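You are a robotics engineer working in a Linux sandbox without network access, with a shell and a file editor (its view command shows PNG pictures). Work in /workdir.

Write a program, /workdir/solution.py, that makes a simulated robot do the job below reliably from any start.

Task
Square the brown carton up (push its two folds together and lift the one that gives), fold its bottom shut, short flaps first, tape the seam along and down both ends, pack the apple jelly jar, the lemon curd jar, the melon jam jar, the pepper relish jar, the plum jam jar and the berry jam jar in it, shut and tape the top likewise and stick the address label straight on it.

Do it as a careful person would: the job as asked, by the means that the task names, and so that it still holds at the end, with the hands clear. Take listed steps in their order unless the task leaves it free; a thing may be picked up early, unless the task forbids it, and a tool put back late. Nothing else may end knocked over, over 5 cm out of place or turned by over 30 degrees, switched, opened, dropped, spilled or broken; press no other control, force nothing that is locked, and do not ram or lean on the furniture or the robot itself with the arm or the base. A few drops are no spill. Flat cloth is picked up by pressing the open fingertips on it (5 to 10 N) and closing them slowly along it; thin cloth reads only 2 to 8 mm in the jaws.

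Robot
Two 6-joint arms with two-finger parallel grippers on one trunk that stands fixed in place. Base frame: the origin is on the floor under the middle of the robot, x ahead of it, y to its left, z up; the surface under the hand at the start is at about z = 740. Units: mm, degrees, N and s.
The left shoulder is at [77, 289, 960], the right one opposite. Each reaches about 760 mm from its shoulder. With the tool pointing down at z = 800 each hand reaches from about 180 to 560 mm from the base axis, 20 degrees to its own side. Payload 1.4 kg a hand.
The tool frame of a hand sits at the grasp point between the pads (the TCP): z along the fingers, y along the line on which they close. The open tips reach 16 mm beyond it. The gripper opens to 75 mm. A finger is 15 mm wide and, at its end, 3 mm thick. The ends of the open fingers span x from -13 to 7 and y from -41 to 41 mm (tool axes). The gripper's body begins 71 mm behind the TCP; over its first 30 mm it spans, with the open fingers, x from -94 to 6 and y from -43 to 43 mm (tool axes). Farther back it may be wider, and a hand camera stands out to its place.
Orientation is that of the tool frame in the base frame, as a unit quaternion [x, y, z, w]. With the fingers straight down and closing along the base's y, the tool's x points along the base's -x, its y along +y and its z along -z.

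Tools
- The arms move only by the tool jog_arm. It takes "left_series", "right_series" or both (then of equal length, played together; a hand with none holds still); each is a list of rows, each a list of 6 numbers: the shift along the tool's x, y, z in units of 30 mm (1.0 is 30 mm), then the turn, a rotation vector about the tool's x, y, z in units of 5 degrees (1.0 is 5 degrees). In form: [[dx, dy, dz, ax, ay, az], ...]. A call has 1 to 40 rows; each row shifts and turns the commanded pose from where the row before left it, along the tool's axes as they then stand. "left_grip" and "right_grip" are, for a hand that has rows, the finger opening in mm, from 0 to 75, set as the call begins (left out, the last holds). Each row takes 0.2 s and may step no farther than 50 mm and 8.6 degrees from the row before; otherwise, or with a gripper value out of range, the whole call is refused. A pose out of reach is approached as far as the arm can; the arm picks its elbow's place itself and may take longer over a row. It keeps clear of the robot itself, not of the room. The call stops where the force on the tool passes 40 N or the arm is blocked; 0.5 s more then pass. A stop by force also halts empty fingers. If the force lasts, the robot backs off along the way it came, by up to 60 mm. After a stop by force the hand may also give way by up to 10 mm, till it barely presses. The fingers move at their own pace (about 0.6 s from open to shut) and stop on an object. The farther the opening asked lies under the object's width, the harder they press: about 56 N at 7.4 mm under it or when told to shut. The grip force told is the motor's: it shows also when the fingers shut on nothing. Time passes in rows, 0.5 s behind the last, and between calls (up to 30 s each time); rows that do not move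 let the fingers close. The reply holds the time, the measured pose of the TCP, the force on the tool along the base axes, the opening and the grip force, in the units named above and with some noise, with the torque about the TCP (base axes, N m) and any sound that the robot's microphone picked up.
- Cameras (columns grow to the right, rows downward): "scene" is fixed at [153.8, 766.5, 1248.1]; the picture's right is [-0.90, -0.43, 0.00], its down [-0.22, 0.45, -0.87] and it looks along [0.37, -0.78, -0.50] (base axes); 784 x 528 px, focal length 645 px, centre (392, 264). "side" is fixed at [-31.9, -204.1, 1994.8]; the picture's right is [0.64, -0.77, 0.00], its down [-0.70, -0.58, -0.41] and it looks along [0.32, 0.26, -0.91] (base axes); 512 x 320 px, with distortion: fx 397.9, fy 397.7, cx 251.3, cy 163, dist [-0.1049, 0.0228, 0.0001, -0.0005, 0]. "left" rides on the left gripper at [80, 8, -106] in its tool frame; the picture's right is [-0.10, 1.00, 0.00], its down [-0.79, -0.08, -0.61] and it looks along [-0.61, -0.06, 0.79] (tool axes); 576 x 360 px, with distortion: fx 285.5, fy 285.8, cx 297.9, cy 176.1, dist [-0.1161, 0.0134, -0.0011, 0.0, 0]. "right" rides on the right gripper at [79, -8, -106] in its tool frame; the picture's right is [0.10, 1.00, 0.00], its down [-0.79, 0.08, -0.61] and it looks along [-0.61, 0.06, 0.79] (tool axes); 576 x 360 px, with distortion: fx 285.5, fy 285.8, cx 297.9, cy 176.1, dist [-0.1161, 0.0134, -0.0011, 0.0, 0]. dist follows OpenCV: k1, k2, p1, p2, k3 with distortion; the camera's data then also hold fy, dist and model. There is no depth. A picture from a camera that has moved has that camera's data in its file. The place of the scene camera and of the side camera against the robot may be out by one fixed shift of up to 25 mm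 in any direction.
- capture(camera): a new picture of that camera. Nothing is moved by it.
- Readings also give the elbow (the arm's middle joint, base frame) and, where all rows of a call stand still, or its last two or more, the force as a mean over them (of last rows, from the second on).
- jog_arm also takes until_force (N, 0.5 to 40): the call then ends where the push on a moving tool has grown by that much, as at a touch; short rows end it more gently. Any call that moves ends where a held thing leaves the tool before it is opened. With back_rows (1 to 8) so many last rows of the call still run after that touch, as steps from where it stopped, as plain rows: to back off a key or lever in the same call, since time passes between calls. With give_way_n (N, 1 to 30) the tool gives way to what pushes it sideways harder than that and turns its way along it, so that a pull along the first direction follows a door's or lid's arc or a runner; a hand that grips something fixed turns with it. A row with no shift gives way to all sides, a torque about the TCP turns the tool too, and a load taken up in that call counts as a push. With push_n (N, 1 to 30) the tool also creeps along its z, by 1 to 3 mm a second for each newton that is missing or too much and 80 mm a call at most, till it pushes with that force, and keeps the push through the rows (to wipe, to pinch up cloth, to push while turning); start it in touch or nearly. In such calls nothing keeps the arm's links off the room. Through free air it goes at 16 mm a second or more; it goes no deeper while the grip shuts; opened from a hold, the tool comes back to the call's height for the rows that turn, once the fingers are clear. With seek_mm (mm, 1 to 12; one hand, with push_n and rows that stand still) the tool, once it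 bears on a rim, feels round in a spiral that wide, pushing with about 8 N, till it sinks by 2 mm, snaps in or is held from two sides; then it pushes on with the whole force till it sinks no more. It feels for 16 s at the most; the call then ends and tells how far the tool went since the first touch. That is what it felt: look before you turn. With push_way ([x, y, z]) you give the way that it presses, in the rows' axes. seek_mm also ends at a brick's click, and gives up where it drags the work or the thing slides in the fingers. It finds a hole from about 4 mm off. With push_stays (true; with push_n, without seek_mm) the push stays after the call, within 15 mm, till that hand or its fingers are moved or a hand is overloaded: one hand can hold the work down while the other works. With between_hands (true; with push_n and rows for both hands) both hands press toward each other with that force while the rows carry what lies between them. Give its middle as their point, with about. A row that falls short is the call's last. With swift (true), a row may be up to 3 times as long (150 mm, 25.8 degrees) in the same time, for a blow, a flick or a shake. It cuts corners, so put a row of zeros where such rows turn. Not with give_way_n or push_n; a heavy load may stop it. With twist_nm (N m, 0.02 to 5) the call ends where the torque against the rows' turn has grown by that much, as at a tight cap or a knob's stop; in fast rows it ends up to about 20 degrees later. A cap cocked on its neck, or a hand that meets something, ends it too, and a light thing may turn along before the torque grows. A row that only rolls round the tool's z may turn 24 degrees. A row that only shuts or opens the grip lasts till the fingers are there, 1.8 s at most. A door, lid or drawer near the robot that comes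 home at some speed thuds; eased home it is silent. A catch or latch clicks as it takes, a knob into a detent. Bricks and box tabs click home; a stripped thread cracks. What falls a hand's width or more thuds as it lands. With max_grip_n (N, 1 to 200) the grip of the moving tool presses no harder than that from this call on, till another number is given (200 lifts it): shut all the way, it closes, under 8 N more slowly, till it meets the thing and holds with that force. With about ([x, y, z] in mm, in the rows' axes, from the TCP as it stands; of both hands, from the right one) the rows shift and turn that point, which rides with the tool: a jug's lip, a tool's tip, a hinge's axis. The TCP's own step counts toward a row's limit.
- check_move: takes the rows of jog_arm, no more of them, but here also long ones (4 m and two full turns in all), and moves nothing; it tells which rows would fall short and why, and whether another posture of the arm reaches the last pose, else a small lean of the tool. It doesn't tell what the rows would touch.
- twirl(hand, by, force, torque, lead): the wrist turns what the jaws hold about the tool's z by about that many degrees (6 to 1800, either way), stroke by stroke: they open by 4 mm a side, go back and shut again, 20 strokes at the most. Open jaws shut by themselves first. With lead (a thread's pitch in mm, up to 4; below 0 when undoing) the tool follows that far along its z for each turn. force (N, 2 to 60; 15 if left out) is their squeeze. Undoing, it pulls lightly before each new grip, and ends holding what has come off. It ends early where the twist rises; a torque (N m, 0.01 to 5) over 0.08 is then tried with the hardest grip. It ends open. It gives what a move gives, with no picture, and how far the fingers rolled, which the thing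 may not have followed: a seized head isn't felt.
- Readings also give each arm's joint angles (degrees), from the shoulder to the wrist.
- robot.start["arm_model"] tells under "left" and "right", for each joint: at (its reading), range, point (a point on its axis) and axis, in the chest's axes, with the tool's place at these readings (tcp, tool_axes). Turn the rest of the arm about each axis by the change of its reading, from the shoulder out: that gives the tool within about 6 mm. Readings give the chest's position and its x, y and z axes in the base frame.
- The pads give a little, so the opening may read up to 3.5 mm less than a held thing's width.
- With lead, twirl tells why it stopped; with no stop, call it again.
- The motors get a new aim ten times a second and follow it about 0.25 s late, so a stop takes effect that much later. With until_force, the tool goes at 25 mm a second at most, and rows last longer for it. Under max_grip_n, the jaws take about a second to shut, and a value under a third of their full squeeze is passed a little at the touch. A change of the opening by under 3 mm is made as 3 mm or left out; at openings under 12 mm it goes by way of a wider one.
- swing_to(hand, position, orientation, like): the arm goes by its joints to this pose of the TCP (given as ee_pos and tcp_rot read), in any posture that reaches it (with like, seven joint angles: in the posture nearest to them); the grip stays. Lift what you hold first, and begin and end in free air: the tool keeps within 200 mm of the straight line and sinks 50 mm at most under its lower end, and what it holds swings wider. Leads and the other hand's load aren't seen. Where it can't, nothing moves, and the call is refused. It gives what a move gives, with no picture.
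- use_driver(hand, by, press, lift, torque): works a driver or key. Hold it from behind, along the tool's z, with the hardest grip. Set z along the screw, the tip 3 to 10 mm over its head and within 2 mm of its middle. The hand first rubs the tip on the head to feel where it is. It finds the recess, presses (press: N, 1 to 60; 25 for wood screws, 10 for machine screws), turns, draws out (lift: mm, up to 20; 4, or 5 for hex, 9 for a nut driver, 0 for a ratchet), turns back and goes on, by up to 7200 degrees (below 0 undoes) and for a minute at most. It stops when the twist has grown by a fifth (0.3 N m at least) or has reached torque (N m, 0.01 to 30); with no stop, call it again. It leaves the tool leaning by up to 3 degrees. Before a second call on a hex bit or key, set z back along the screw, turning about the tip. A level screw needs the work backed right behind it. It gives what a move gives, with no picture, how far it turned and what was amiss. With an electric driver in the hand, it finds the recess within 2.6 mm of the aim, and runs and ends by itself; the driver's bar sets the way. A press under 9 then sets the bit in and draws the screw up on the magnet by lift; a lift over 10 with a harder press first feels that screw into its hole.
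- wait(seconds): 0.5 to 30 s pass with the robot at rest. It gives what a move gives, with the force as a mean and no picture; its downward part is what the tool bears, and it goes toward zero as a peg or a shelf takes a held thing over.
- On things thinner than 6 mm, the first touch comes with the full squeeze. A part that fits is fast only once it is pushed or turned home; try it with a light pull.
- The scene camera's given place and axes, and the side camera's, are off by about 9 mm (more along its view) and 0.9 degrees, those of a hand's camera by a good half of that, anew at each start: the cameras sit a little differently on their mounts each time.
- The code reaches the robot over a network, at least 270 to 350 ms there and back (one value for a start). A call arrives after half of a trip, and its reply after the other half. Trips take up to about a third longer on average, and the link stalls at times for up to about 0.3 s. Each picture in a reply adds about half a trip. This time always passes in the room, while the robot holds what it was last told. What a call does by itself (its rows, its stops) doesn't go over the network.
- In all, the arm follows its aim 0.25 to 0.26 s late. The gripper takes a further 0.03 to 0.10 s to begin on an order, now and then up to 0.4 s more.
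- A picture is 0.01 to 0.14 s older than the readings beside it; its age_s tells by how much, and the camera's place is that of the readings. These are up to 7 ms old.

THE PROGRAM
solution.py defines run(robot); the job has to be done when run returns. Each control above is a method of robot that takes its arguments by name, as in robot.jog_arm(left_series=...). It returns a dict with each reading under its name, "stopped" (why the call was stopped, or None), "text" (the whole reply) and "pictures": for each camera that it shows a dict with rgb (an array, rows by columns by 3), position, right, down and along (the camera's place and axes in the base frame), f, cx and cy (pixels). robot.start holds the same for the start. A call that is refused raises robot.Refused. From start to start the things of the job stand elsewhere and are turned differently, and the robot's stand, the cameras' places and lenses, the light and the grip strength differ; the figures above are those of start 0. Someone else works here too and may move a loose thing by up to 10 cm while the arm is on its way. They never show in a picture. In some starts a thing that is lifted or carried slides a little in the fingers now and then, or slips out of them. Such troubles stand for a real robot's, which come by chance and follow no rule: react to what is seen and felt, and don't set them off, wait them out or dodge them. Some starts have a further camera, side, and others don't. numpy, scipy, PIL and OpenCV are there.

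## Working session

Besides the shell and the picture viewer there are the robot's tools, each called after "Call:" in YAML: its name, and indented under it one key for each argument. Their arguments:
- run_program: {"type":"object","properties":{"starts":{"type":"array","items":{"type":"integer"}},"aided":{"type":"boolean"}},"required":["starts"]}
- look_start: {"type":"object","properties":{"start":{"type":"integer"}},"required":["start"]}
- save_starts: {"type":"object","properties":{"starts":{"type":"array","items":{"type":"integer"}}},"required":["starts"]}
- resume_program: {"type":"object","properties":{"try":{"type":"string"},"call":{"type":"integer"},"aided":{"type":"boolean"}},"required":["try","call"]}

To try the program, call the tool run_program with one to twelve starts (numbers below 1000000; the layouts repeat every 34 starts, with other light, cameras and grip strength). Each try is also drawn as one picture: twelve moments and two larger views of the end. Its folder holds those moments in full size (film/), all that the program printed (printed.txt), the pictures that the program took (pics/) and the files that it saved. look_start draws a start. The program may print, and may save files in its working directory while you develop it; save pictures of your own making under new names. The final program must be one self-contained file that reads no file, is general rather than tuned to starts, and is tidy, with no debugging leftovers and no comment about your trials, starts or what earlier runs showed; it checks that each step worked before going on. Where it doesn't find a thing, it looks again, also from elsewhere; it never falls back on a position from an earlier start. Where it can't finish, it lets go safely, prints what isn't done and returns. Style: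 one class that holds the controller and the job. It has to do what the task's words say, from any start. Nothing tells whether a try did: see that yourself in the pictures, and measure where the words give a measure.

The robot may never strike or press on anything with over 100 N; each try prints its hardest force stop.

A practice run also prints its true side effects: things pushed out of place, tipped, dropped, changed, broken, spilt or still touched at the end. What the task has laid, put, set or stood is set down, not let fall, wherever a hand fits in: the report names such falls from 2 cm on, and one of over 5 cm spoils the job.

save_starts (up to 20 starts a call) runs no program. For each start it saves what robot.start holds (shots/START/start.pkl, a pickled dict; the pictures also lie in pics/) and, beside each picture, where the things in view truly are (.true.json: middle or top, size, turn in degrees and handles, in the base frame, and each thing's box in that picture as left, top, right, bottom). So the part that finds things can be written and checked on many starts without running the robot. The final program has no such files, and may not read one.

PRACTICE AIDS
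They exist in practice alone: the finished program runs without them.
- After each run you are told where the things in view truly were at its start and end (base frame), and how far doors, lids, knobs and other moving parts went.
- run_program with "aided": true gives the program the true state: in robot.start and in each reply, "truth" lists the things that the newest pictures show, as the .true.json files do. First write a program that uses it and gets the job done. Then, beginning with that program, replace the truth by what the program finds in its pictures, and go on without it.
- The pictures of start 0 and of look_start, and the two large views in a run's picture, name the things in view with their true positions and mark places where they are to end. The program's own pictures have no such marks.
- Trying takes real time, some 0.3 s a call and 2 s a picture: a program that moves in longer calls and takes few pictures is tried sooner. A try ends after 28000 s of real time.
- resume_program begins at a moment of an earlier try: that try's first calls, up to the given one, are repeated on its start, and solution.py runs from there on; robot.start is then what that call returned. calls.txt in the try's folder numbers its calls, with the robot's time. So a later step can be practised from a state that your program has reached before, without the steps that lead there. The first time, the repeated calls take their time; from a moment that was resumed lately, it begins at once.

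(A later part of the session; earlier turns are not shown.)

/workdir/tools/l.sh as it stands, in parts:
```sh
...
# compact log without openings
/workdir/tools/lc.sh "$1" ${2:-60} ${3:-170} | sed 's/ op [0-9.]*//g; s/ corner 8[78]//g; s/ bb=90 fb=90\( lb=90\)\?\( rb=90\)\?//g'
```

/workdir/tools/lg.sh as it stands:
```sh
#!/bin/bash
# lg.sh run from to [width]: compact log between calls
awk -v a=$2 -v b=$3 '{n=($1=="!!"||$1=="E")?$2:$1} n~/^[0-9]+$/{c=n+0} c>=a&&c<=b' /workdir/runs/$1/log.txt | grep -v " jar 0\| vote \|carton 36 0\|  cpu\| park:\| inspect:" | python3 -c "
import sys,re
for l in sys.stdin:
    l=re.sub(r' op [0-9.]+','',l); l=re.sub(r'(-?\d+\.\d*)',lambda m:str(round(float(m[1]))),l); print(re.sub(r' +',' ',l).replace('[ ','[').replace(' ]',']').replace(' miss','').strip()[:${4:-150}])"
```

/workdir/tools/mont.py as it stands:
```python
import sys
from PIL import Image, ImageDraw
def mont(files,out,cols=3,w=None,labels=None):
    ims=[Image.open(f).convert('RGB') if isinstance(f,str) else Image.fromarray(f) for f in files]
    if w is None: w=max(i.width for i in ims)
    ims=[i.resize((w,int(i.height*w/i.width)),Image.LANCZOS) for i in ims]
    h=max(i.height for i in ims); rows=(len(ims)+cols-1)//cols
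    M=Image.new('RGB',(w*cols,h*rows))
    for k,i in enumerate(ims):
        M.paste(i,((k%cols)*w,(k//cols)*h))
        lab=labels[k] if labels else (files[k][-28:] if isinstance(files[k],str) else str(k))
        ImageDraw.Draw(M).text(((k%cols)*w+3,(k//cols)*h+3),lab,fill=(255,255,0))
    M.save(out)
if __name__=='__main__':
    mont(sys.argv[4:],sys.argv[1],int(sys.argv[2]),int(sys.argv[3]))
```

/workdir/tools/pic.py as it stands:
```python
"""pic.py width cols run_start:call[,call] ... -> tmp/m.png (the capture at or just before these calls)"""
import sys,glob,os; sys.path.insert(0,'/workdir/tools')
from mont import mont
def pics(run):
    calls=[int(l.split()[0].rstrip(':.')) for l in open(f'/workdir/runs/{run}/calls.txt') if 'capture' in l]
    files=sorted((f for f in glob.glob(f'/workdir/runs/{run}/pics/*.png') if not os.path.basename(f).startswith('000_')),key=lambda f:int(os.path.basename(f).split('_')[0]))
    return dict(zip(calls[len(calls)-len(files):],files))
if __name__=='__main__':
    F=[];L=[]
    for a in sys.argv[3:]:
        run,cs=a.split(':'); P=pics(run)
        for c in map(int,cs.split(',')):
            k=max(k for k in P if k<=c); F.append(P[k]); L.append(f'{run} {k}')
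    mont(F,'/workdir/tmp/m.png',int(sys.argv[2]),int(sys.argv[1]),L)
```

View /workdir/tmp/m.png

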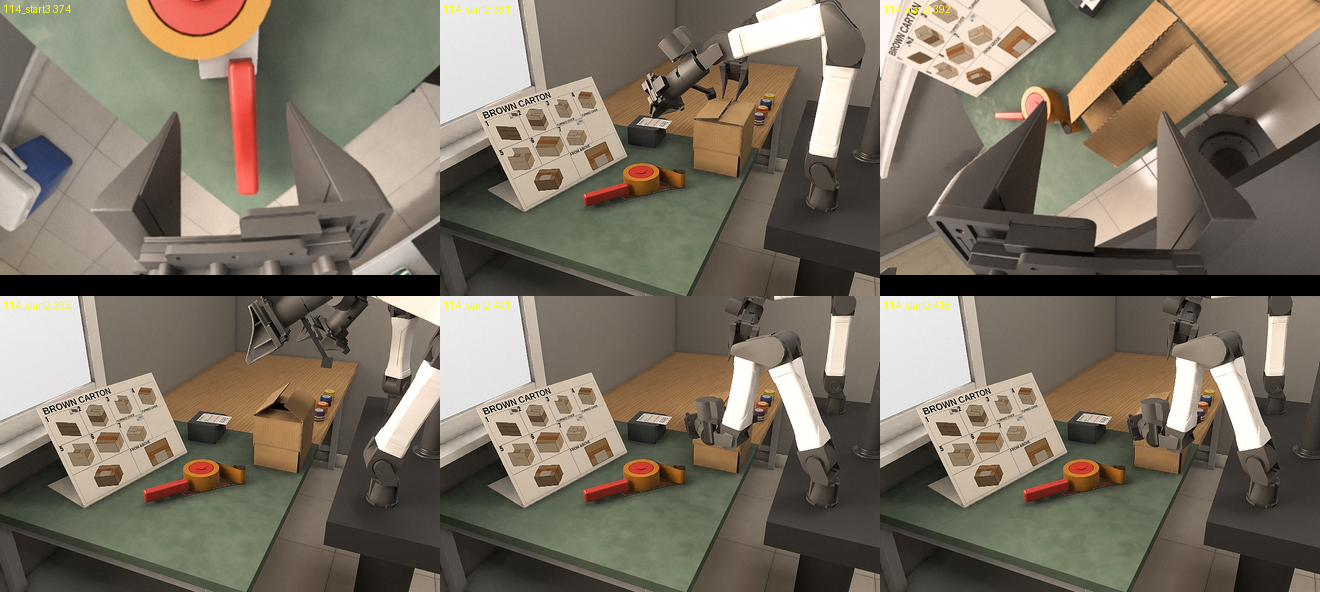

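```bash
cd /workdir; tools/lg.sh 114_start7 342 353; tools/lg.sh 114_start10 200 208;  tools/lg.sh 114_start10 264 271; grep -H -m1 -A1 "square_up:1731.*" runs/114_start{2,3,26}/log.txt >/dev/null; for n in 2 3 26 7 10; do grep -A3 "square_up:1731" runs/114_start$n/log.txt | grep feel; done; for n in 2 3 26; do grep "square_up:173[0-9]\|follow" runs/114_start$n/log.txt | tail -6 | head -5| sed 's/ op [0-9.]*//g; s/  */ /g'| cut -c1-140; done
```

```text
342 slide:1534 l [488 198 807] [2 2 -2] r [485 -4 800] [-2 -4 -6]
346 flat 1 1
346 locate flat 36 True [492 102 3] moved [12 2 3] err [2 -6 0]
347 square_up:1728 l [485 295 797] [4 1 3]
348 square_up:1728 r [500 -92 797] [-2 -2 -2]
349 square_up:1729 l [486 293 760] [4 1 4] r [508 -79 774] [6 9 13]
350 square_up:1730 l [483 292 757] [2 0 1] r [507 -77 773] [5 10 12]
351 square_up:1730 l [480 292 756] [-2 0 0] r [506 -78 772] [4 10 11]
352 square_up:1731 l [477 292 747] [-4 2 3] r [510 -74 770] [8 12 21]
353 square_up:1731 l [477 292 747] [-5 2 0] r [507 -75 772] [5 10 2]
353 feel {'left': -3, 'right': -23}
353 TROUBLE square the carton up the fingers did not come down beside the carton
at ['square_up:1732', 'require:956']
T trouble [490 108 747] yaw 3 tilt 0 corner 2 fb=0 ft=0 lb=0 lt=0
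201 flat 1 1
201 locate flat 36 True [464 89 2] moved [4 9 2] err None
202 square_up:1728 l [453 282 787] [-4 2 -7]
203 square_up:1728 r [471 -104 797] [0 -1 -2]
204 square_up:1729 l [456 281 756] [-1 2 0] r [468 -103 760] [-2 -2 -1]
205 square_up:1730 l [458 279 756] [1 0 0] r [468 -103 760] [-2 -2 0]
206 square_up:1730 r [468 -102 760] [-2 -1 0]
207 square_up:1731 l [453 276 744] [-4 0 0] r [469 -103 758] [-1 -4 9]
208 square_up:1731 l [453 276 744] [-4 0 0] r [469 -104 759] [-2 -5 1]
208 feel {'left': 0, 'right': -10}
208 TROUBLE square the carton up the fingers did not come down beside the carton
at ['square_up:1732', 'require:956']
T trouble [467 88 746] yaw 2 tilt 1 corner 2 lb=0 lt=0 rb=0 rt=0
265 flat 1 1
265 locate flat 36 True [464 87 1] moved [4 7 1] err None
266 square_up:1728 l [462 280 794] [2 1 0]
267 square_up:1728 r [468 -105 798] [0 0 -1]
268 square_up:1729 l [459 277 757] [0 0 1] r [468 -104 760] [0 -1 -1]
269 square_up:1731 l [457 276 744] [-2 1 0] r [470 -104 755] [2 -3 7]
270 square_up:1731 l [457 276 744] [-3 1 0] r [470 -104 756] [2 -4 1]
270 feel {'left': 0, 'right': -7}
271 square_up:1734 l [458 239 749] [-2 -16 4] r [468 -101 758] [0 0 2]
271 TROUBLE square the carton up the fingers did not meet the carton's folds
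at ['square_up:1737', 'require:956']
T trouble [467 60 748] yaw 2 tilt 2 corner 2 bb=0 lb=0 lt=0 rb=0 rt=0
   217 feel {'left': -2.6, 'right': -3.1}
   245 feel {'left': -1.9, 'right': -1.6}
   237 feel {'left': -2.7, 'right': -3.4}
   353 feel {'left': -3.2, 'right': -22.8}
   399 feel {'left': -3.1, 'right': -20.6}
   431 feel {'left': -2.9, 'right': -21.2}
   208 feel {'left': -0.3, 'right': -9.9}
   240 feel {'left': -0.4, 'right': -10.5}
   270 feel {'left': -0.2, 'right': -7.4}
 216 square_up:1731 l [467. 331.9 746.5] miss [-0.9 1.5 2.5] r [472.9 -47. 751.9] miss [-1.5 -1.4 3.2]
 217 square_up:1731 l [466.6 331.9 746.6] miss [-1.2 1.5 0.1] r [472.6 -47.7 751.8] miss [-1.8 -2.2 -0.1]
 218 square_up:1734 l [467.5 311.6 746.4] miss [-0.7 1.2 -0.1] r [472.3 -48.1 751.7] miss [-2.1 -2.6 -0.1]
 219 follow:1744 l [464.3 309.5 747.1] miss [-3.9 -2.1 0.5] r [472.9 -45.4 794.9] miss [ -1.3 -9.2 -15.5]
 220 follow:1744 l [462.9 308. 747.9] miss [-5.2 -3.6 1.3] r [476.9 -37.7 809.1] miss [ 2.6 -1.5 -1.3]
 245 square_up:1731 l [493. 268.9 745.9] miss [-3.8 -0.1 -0.4] r [ 503.9 -110.9 750.3] miss [-4.3 -4.1 -0.2]
 246 square_up:1734 l [493.6 247.4 745.2] miss [-3.9 -1.6 -0.7] r [ 503.8 -111.9 750.3] miss [-4.4 -5.1 -0. ]
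 247 follow:1744 l [494.2 246.8 745. ] miss [-3.3 -0.8 -0.9] r [ 512.5 -106.5 801.8] miss [ 4.5 -6.7 -7.1]
 248 follow:1744 l [493.8 247. 745.1] miss [-3.7 -0.5 -0.8] r [ 513.1 -106.3 803.2] miss [ 5.1 -6.5 -5.7]
 249 follow:1744 l [493.4 244.4 745.8] miss [-4.1 -3.1 -0.2] r [509.8 -99.7 812.3] miss [1.6 7.3 3.4]
 236 square_up:1731 l [498.8 249.4 746.3] miss [-4.5 -1.1 2.3] r [ 495. -127.2 752.1] miss [-5.3 -1.7 3.4]
 237 square_up:1731 l [498.8 249.6 746.7] miss [-4.5 -0.8 0.4] r [ 495.1 -127.5 752.1] miss [-5.3 -2. 0. ]
 238 square_up:1734 l [498.8 229.6 747.5] miss [-4.3 -0.9 0.8] r [ 495.1 -128.2 752.2] miss [-5.3 -2.6 0.1]
 239 follow:1744 l [503.8 228. 748.1] miss [ 0.7 -1.5 1.4] r [ 504. -124.8 799.9] miss [ 3.5 -8.5 -10.8]
 240 follow:1744 l [501.8 227.1 747.2] miss [-1.3 -2.4 0.4] r [ 501. -119.1 805.4] miss [ 0.6 -2.8 -5.4]
```

```bash
cd /workdir; python tools/pic.py 640 2 114_start10:209 114_start7:354; grep "locate flat\|feel" runs/114_start20/log.txt | head -18 | sed 's/  */ /g' | cut -c1-120; tools/lg.sh 114_start20 198 212
```

```text
 174 locate flat 36 True [405.3 -8.9 -15.5] moved [-2. -0.8 -0. ] err [-1.6 -1.2 0.4]
 180 feel {'left': -3.9, 'right': -3.8}
 188 locate flat 36 False [510. 0. 0.] moved [0. 0. 0.] err [13.4 -5.7 16.9]
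 188 locate flat 144 True [495.3 6.6 -16.7] moved [-14.7 6.6 -16.7] err [-1.4 0.9 0.2]
 194 feel {'left': -4.0, 'right': -3.8}
 202 locate flat 36 False [510. 0. 0.] moved [0. 0. 0.] err [11.6 -6.1 17.9]
 202 locate flat 144 True [497.4 5.3 -17.5] moved [-12.6 5.3 -17.5] err [-1. -0.8 0.5]
 208 feel {'left': -4.2, 'right': -4.3}
 216 locate flat 36 False [510. 0. 0.] moved [0. 0. 0.] err [10.6 -5.1 17.9]
 216 locate flat 144 True [497.2 5.1 -17.6] moved [-12.8 5.1 -17.6] err [-2.2 -0. 0.3]
 221 feel {'left': -4.3, 'right': -3.8}
 229 locate flat 36 False [510. 0. 0.] moved [0. 0. 0.] err [12.6 -2.1 17.9]
 229 locate flat 144 True [496.3 1.5 -17.5] moved [-13.7 1.5 -17.5] err [-1. -0.6 0.5]
 233 feel {'left': -4.0, 'right': -4.1}
 241 locate flat 36 False [510. 0. 0.] moved [0. 0. 0.] err [13.6 -0.1 17.9]
 241 locate flat 144 True [495.8 -0.1 -17.5] moved [-14.2 -0.1 -17.5] err [-0.6 -0.2 0.4]
 245 feel {'left': -4.1, 'right': -3.9}
 253 locate flat 36 False [510. 0. 0.] moved [0. 0. 0.] err [13.6 0.9 17.9]
198 slide:1534 l [494 94 805] [2 1 -2] r [569 -101 803] [-1 3 -4]
202 flat 0 1
202 locate flat 36 False [510 0 0] moved [0 0 0] err [12 -6 18]
202 flat 1 1
202 locate flat 144 True [497 5 -18] moved [-13 5 -18] err [-1 -1 0]
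203 slide:1521 l [514 110 800] [0 1 2]
204 slide:1521 r [480 -99 797] [-2 0 -1]
205 slide:1522 r [480 -98 797] [-1 0 -1]
206 slide:1522 r [480 -98 796] [-1 0 -2]
207 slide:1523 l [501 114 757] [-12 5 4] r [470 -105 757] [-12 -6 4]
208 slide:1523 l [501 114 757] [-12 5 0] r [469 -105 757] [-12 -6 0]
208 feel {'left': -4, 'right': -4}
209 slide:1529 l [500 113 758] [6 9 1] r [485 -106 756] [-41 -2 -2]
210 slide:1533 l [498 111 759] [8 13 1] r [504 -105 755] [-50 -2 -2]
211 slide:1533 l [496 107 758] [9 15 1] r [525 -104 756] [-45 -2 -1]
212 slide:1534 l [489 94 805] [2 2 -2] r [571 -98 803] [1 3 -4]
```

View /workdir/tmp/m.png

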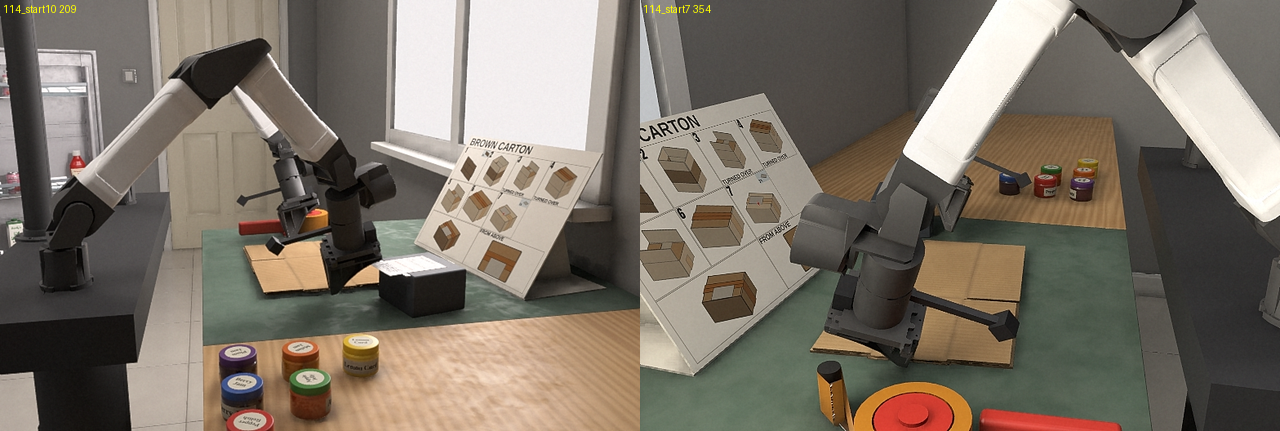

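```bash
cd /workdir; ls; wc -l src/*
```

```text
__pycache__
build.sh
dev.py
exp
exp1.py
lib.py
old
packer.py
pics
runs
shots
solution.py
src
start0
tmp
tools
vis.py
   183 src/10_geometry.py
    28 src/20_model.py
   101 src/30_shapes.py
   124 src/33_things.py
   240 src/36_vision.py
    23 src/38_kinds.py
   224 src/39_poses.py
   251 src/40_motion.py
   242 src/50_seeing.py
    56 src/55_watching.py
   145 src/60_jars.py
    64 src/62_placing.py
    99 src/65_opening.py
   184 src/70_shutting.py
    83 src/75_turning.py
    60 src/80_job.py
  2107 total
```

```bash
cd /workdir; cat src/40_motion.py src/65_opening.py
```

```text
class Packer:
    """The controller of both arms and the packing job."""

    class Failed(Exception):
        """A step that could not be done."""

    def __init__(self, robot):
        self.robot = robot
        self.reading = robot.start
        self.error = {h: np.zeros(len(ARM_SPREAD)) for h in HANDS}
        self.error["scene"] = np.zeros(6)
        self.load = {h: (0.0, NONE) for h in HANDS}
        self.sense = {h: np.zeros(6) for h in HANDS}
        self.trim = {h: np.zeros(6) for h in HANDS}
        self.holding = self.taken = None
        self.carried = {h: np.zeros((0, 4)) for h in HANDS}
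        self.places, self.parking, self.packed = {"clutter": NONE}, {}, []
        self.carton = self.gun_home = None
        self.gains = {camera: white_balance(robot.start["pictures"][camera]["rgb"]) for camera in self.error}
        self.aim, self.meant, self.way, self.seat = {}, {}, {}, {}
        for hand in HANDS:
            self.resync(hand)
            (p, R), (eye, axes) = self.pose(hand), camera_pose(robot.start["pictures"][hand])
            self.seat[hand] = (R.T @ (eye - p), R.T @ axes)

    def note(self, *words):
        pass

    def require(self, condition, otherwise):
        if not condition:
            raise self.Failed(otherwise)

    # ------------------------------------------------------------ where the hands are

    def joints(self, hand):
        R = Rotation.from_quat(self.reading[hand + "_tcp_rot"]).as_matrix()
        return inverse(hand, np.array(self.reading[hand + "_ee_pos"]), R)[0]

    def opening(self, hand):
        return self.reading[hand + "_opening"]

    def burden(self, hand, q, force=NONE, at=TIP):
        """Joint torques for what the hand carries and for the force that it exerts."""
        weight, centre = self.load[hand]
        return torques(hand, q, weight * Z, centre) + torques(hand, q, force, at)

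    def links(self, hand, q):
        """The angles of the links when the motors read q."""
        way = self.way.get(hand, Way(NONE, DOWN))
        return q + droop(hand, q, self.burden(hand, q, way.force, way.at)) - PLAY * self.sense[hand]

    def pose(self, hand):
        """The TCP's true pose, as far as it is known."""
        return true_pose(hand, self.links(hand, self.joints(hand)), self.error[hand])

    def point(self, hand, at=TIP):
        p, R = self.pose(hand)
        return p + R @ at

    def resync(self, hand):
        """After a call that fell short the arm's aim is where it stands."""
        self.aim[hand] = self.meant[hand] = self.joints(hand)
        self.trim[hand] = np.zeros(6)
        self.way.pop(hand, None)
        self.way[hand] = Way(*self.pose(hand))

    def solve(self, hand, way):
        """The joint readings at which the hand truly is at a way point."""
        q = true_inverse(hand, way.p, way.R, self.error[hand])
        return q - droop(hand, q, self.burden(hand, q, way.force, way.at))

    # ------------------------------------------------------------ moving

    def aims_along(self, hand, ways):
        """Joint aims that make up for the arm's give and friction along a path."""
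        aims = []
        for way in ways:
            q = self.solve(hand, way)
            step = (q - self.meant[hand]) / 0.25
            self.sense[hand] = np.clip(self.sense[hand] + step, -1, 1)
            self.meant[hand], self.way[hand] = q, way
            lead = GIVE * self.burden(hand, q, way.force, way.at) + (FRICTION + PLAY) * self.sense[hand]
            aims.append(np.clip(q + lead + self.trim[hand], LOW + 0.5, HIGH - 0.5))
        return aims

    def rows(self, hand, start, aims):
        p, R = forward(hand, start)
        rows = []
        for q in aims:
            p1, R1 = forward(hand, q)
            rows.append(np.r_[R.T @ (p1 - p) / 30, turn_of(R.T @ R1) / 5])
            p, R = p1, R1
        return np.array(rows)

    def play(self, aims, grip=None, rest=1):
        """Run series of joint aims; fails where the robot stops short."""
        series = {h: [self.aim[h]] for h in aims}
        for k in range(max(len(a) for a in aims.values()) + rest):
            goal = {h: a[min(k, len(a) - 1)] for h, a in aims.items()}
            sizes = np.array([self.rows(h, series[h][-1], [goal[h]])[0] for h in aims])
            shift, swing = np.linalg.norm(sizes.reshape(-1, 2, 3), axis=2).max(0) * (30, 5)
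            count = 1 + int(max(shift / 45, swing / 8))
            for h in aims:
                series[h] += list(np.linspace(series[h][-1], goal[h], count + 1)[1:])
        for first in range(1, min(map(len, series.values())), 40):
            call = {h + "_grip": float(opening) for h, opening in (grip or {}).items()}
            for h in aims:
                part = series[h][first:first + 40]
                call[h + "_series"] = self.rows(h, self.aim[h], part).tolist()
                self.aim[h] = part[-1]
            self.reading = self.robot.jog_arm(**call)
            why = self.reading["stopped"] or ""
            if "held thing left" in why and not self.holding:
                first += int(re.search(r"row (\d+)", why)[1]) - 1
                self.aim.update({h: self.joints(h) for h in aims})
                return self.play({h: series[h][first:] for h in aims}, grip, 0)
            if why or "out of reach" in self.reading["text"]:
                for h in aims:
                    self.resync(h)
                raise self.Failed(why or "a place was out of reach")

    def move(self, paths, step=20, swing=5, **options):
        """Take one hand or both along straight pieces through way points, in step."""
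        fine = {h: [self.way[h]] for h in paths}
        for k in range(max(len(p) for p in paths.values())):
            legs = {h: (fine[h][-1], p[min(k, len(p) - 1)]) for h, p in paths.items()}
            count = 1 + int(max(max(np.linalg.norm(b.p - a.p) / step,
                                    np.linalg.norm(turn_of(a.R.T @ b.R)) / swing,
                                    np.linalg.norm(b.force - a.force) / 3) for a, b in legs.values()))
            for h, (a, b) in legs.items():
                fine[h] += [blend(a, b, (i + 1) / count) for i in range(count)]
        self.play({h: self.aims_along(h, fine[h][1:]) for h in paths}, **options)

    def settle(self, *hands):
        """Bring hands in free air the last millimetres to their way points."""
        for _ in range(2):
            aims = {}
            for h in hands:
                off = np.linalg.norm(self.miss(h))
                self.require(off < 28, f"the {h} hand is held up")
                if off < 1.5:
                    continue
                short = np.clip(self.meant[h] + PLAY * self.sense[h] - self.joints(h), -5, 5)
                short[np.abs(short) < 0.12] = 0
                sense = np.where(short == 0, self.sense[h], np.sign(short))
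                self.trim[h] = np.clip(self.trim[h] + 0.4 * short, -3, 3)
                aims[h] = [self.aim[h] + short + 0.8 * FRICTION * (sense - self.sense[h])]
                self.sense[h] = sense
            if not aims:
                break
            self.play(aims, rest=2)

    def go(self, hand, *ways, grip=None, exact=False, **options):
        self.move({hand: ways}, grip=None if grip is None else {hand: grip}, rest=2 if exact else 1, **options)
        if exact:
            self.settle(hand)

    def grip(self, hand, opening):
        self.play({hand: [self.aim[hand]]}, grip={hand: opening}, rest=3)
        return self.opening(hand)

    def rest(self, hand):
        self.play({hand: [self.aim[hand]]}, rest=1)

    def shifted(self, hand, by):
        return self.way[hand]._replace(p=self.way[hand].p + by, force=NONE)

    def miss(self, hand):
        """From where the hand is meant to be to where it is."""
        way = self.way[hand]
        return self.point(hand, way.at) - way.p - way.R @ way.at

    def feel(self, ways, tries=2):
        """Press hands on surfaces with their way points' forces; gives how far beyond these the surfaces lie."""
        depths = dict.fromkeys(ways, 0.0)
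        for _ in range(tries):
            self.move({h: [w._replace(p=w.p + unit(w.force) * depths[h])] for h, w in ways.items()}, step=5, rest=2)
            depths = {h: depths[h] + self.miss(h) @ unit(w.force) for h, w in ways.items()}
        return depths

    # ------------------------------------------------------------ keeping clear

    def reach(self, hand, way):
        """The arm's posture at a way point, and how many degrees it keeps from its limits."""
        return inverse(hand, way.p - self.error[hand][FOOT], way.R)

    def posture(self, hand):
        return self.reach(hand, self.way[hand])[0]

    def arm(self, hand, q, balls):
        return arm_balls(hand, q, balls) + (*self.error[hand][FOOT], 0)

    def arm_now(self, hand):
        return self.arm(hand, self.posture(hand), self.balls(hand))

    def balls(self, hand, opening=None):
        opening = self.opening(hand) if opening is None else opening
        return np.vstack([hand_balls(hand, opening), self.carried[hand]])

    def obstacles(self, but=()):
        things = {name: placed_blocks(KINDS[name].solid, vec(x, y, 0), rz(yaw)) for name, (x, y, yaw) in self.places.items()}
        things.update(table=[TABLE_TOP], carton=carton_blocks(self.carton) if self.carton else [])
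        return stacked(ROBOT_BODY + [b for name, blocks in things.items() if name not in but for b in blocks])

    def clearance(self, hand, opening=None, but=()):
        """A function that tells how far a posture of the arm keeps from everything else."""
        other = OTHER[hand]
        balls, beside, blocks = self.balls(hand, opening), self.arm_now(other), self.obstacles([*but, self.holding])

        def clearance(q):
            arm = self.arm(hand, q, balls)
            return min(np.inf if other in but else gap(arm, beside),
                       gap(arm[:len(balls)], arm[-4:]), block_gap(arm[:-3], blocks))
        return clearance

    def room(self, hand, opening, but=()):
        """A function that tells how much room, in reach and among things, a hand has at way points."""
        clearance = self.clearance(hand, opening, [*but, OTHER[hand]])

        def room(*ways):
            postures, margins = zip(*(self.reach(hand, way) for way in ways))
            reach = min(margins)
            return min(CLEAR, 2 * reach, *(map(clearance, postures) if reach > 0 else ())) + min(reach, 30) / 20
        return room

    def room_for(self, blocks, but=()):
        """How far blocks on the table keep from the things there."""
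        points = block_shape(blocks, 40).points
        return min(CLEAR, block_gap(np.column_stack([points, 0 * points[:, 0]]), self.obstacles([*but, "table"])))

    def travel(self, hand, way, grip=None, exact=False):
        """Take a hand to a way point round whatever is known to be in the way."""
        goal, margin = self.reach(hand, way)
        self.require(margin > -5, f"the {hand} hand cannot reach its place")
        above = [self.reach(hand, raised(backed(end, back), up)) for end in (self.way[hand], way)
                 for up, back in ((40, 0), (90, 0), (150, 0), (220, 0), (0, 50), (40, 50), (90, 100))]
        clearance = self.clearance(hand, max(self.opening(hand), grip or 0))
        path = route(self.posture(hand), goal, clearance, [q for q, left in above if left > -20])
        self.require(path is not None, f"there is no free way for the {hand} hand")
        ways = []
        for a, b in zip(path, path[1:]):
            count = 1 + int(np.abs(b - a) @ vec(1, 1, 1, 0.6, 0.6, 0.6) / 8)
            poses = [forward(hand, q) for q in np.linspace(a, b, count + 1)[[*range(1, count + 1), count]]]
            ways += [Way(p + self.error[hand][FOOT], R) for p, R in poses]
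        self.play({hand: self.aims_along(hand, ways[:-2] + [way])}, rest=2 if exact else 1,
                  grip=None if grip is None else {hand: grip})
        if exact:
            self.settle(hand)


    # ------------------------------------------------------------ opening the carton

    def flat_room(self, flat, more=0):
        """How far the flat carton, made that much longer, keeps from other things and from tipping off the table."""
        blocks = [standing(flat, flat[2], (2 * (LONG_HINGE + FLAP), LONG + SHORT + more, 13))]
        return min(self.room_for(blocks, ["flat"]), flat[0] - self.places["table edge"][0] - 60)

    def turning_spot(self):
        """A near place of the flat carton where it can be turned any way."""
        spots = [vec(x, y, 0) for x, y in product(range(380, 481, 20), range(-80, 221, 20))]
        return max(spots, key=lambda spot: min(self.flat_room(spot + (0, 0, yaw)) for yaw in (-55, -35, 35, 55)) - spot[0] / 20)

    def opening_spot(self):
        """Where both hands have room to open the flat carton and to stand it up."""
        rooms = {hand: self.room(hand, AT_FOLD[hand][2], ["flat", "table"]) for hand in HANDS}

        def room(flat):
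            lying = opened(flat)
            steps = [{hand: at_fold(hand, flat, -12, 0) for hand in HANDS}, *(opening_ways(flat, corner) for corner in (23, 60, 94))]
            return min(self.flat_room(flat, 20), self.room_for(carton_blocks(lying), ["flat"]),
                       rooms["right"](nip_upper(lying, 15), backed(nip_upper(lying, 15), 45)),
                       *(rooms[hand](*(ways[hand] for ways in steps)) for hand in HANDS))
        spots = [vec(x, y, 0) for x, y in product(range(460, 511, 10), range(-40, 241, 20))]
        return max(spots, key=lambda flat: min(room(flat), 20) - np.linalg.norm(flat - (490, 90, 0)) / 20)

    def flat_path(self, goal):
        """Places through which the flat carton may slide to a goal: straight, or by way of a turn elsewhere."""
        start = self.places["flat"] * (1, 1, 0) + Z * wrap(self.places["flat"][2])
        spot = self.turning_spot()
        paths = [[start, goal], [start, spot + Z * start[2], goal], [start, spot + Z * start[2], spot, goal],
                 [start, vec(spot[0], *start[1:]), spot + Z * start[2], spot, goal], [start, start - 40 * Y, spot, goal]]
        return min(map(stepped, paths), key=lambda path: sum((CLEAR - self.flat_room(flat)) ** 2 + 10 for flat in path))

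    def slide_flat(self, goal):
        for attempt in range(9):
            self.park("right")
            self.seek("left", "flat")
            off = self.places["flat"] - goal
            if np.linalg.norm(off[:2]) < 10 + attempt and abs(wrap(off[2])) < 3 + attempt / 2:
                return
            self.places["flat"] = self.slide("flat", self.flat_path(goal), TABLE + 13, 210, self.weight())
        raise self.Failed("the flat carton does not go to its place")

    def square_up(self):
        """Push the folds together and lift the right one, which gives."""
        self.slide_flat(self.opening_spot())
        flat = self.places["flat"]
        for hand in HANDS:
            self.travel(hand, at_fold(hand, flat, -12, 50), grip=AT_FOLD[hand][2])
        self.move({hand: [at_fold(hand, flat, -10, 12)] for hand in HANDS}, step=12)
        self.settle(*HANDS)
        sunk = self.feel({hand: at_fold(hand, flat, -8, 0, press=3) for hand in HANDS})
        self.require(max(map(abs, sunk.values())) < 8, "the fingers did not come down beside the carton")
        inward = {"left": 12, "right": -8}
        self.move({hand: [at_fold(hand, flat, inward[hand], -sunk[hand], 0, squeeze, 3 - SIDE[hand]) for squeeze in (0, 3, 6)]
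                   for hand in HANDS}, step=3, rest=2)
        felt = {hand: (inward[hand] - SIDE[hand] * rz(flat[2])[:, 1] @ self.miss(hand), -sunk[hand]) for hand in HANDS}
        self.require(abs(felt["left"][0] + felt["right"][0]) < 9, "the fingers did not meet the carton's folds")

        def span():
            return self.point("left", self.way["left"].at) - self.point("right", self.way["right"].at)

        def follow(*stages):
            steps = [opening_ways(flat, corner, squeeze, felt) for corner, squeeze in stages]
            self.move({hand: [ways[hand] for ways in steps] for hand in HANDS}, step=5, rest=2)
        shut = np.linalg.norm(span())
        follow((0, 7), (10, 8), (23, 9))
        for squeeze in (12, 15, 18, 21, 23.5, 26):
            follow((23, squeeze))
            if np.linalg.norm(span()) < shut - 3:
                break
        else:
            follow((23, 9), (10, 7), (0, 4), (0, 0))
            raise self.Failed("the carton's fold does not give")
        stages = (35, 6), (50, 4), (58, 3), (70, 3), (80, 3)
        follow(*(stage for stage in stages if SHORT * sin(stage[0]) > -span()[2]), (94, 3))
        self.move({"right": [self.shifted("right", by) for by in ((0, -45, -5), (0, -110, -25), (0, -150, -25), (0, -150, 60))],
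                   "left": [self.shifted("left", by) for by in (NONE, NONE, (0, 14, 12), (0, 25, 90))]}, step=5)
        del self.places["flat"]
        self.carton = opened(flat)

    def stand_up(self):
        """Take the opened carton by a flap and stand it on its top flaps."""
        self.park("left")
        self.track("right", *(resting(sheared(self.carton, corner)) for corner in (30, 58)))
        goal = sheared(self.best_place(upright(400, -10), self.shutting_ease), self.carton.corner)
        start, end = nip_upper(self.carton, 15), nip_upper(goal)
        ups = [end._replace(p=end.p + Y * aside) for aside in np.linspace(self.carton.centre[1] - goal.centre[1], 0, 7)]
        up = max(ups, key=lambda way: min(self.reach("right", raised(way, 10))[1], 8))
        self.travel("right", backed(start, 45), grip=40, exact=True)
        self.go("right", start, step=8)
        self.take("right", "carton", 2.6)
        self.go("right", *(raised(blend(start, up, t), 60 * sin(180 * t) + 10 * t) for t in np.linspace(0.2, 1, 5)),
                raised(end, 10), step=12)
        self.go("right", raised(end, -4), step=5)
        self.release("right", 30)
        self.carton = goal
        self.go("right", backed(end, 20), backed(nip_upper(goal, -8), 50))
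```

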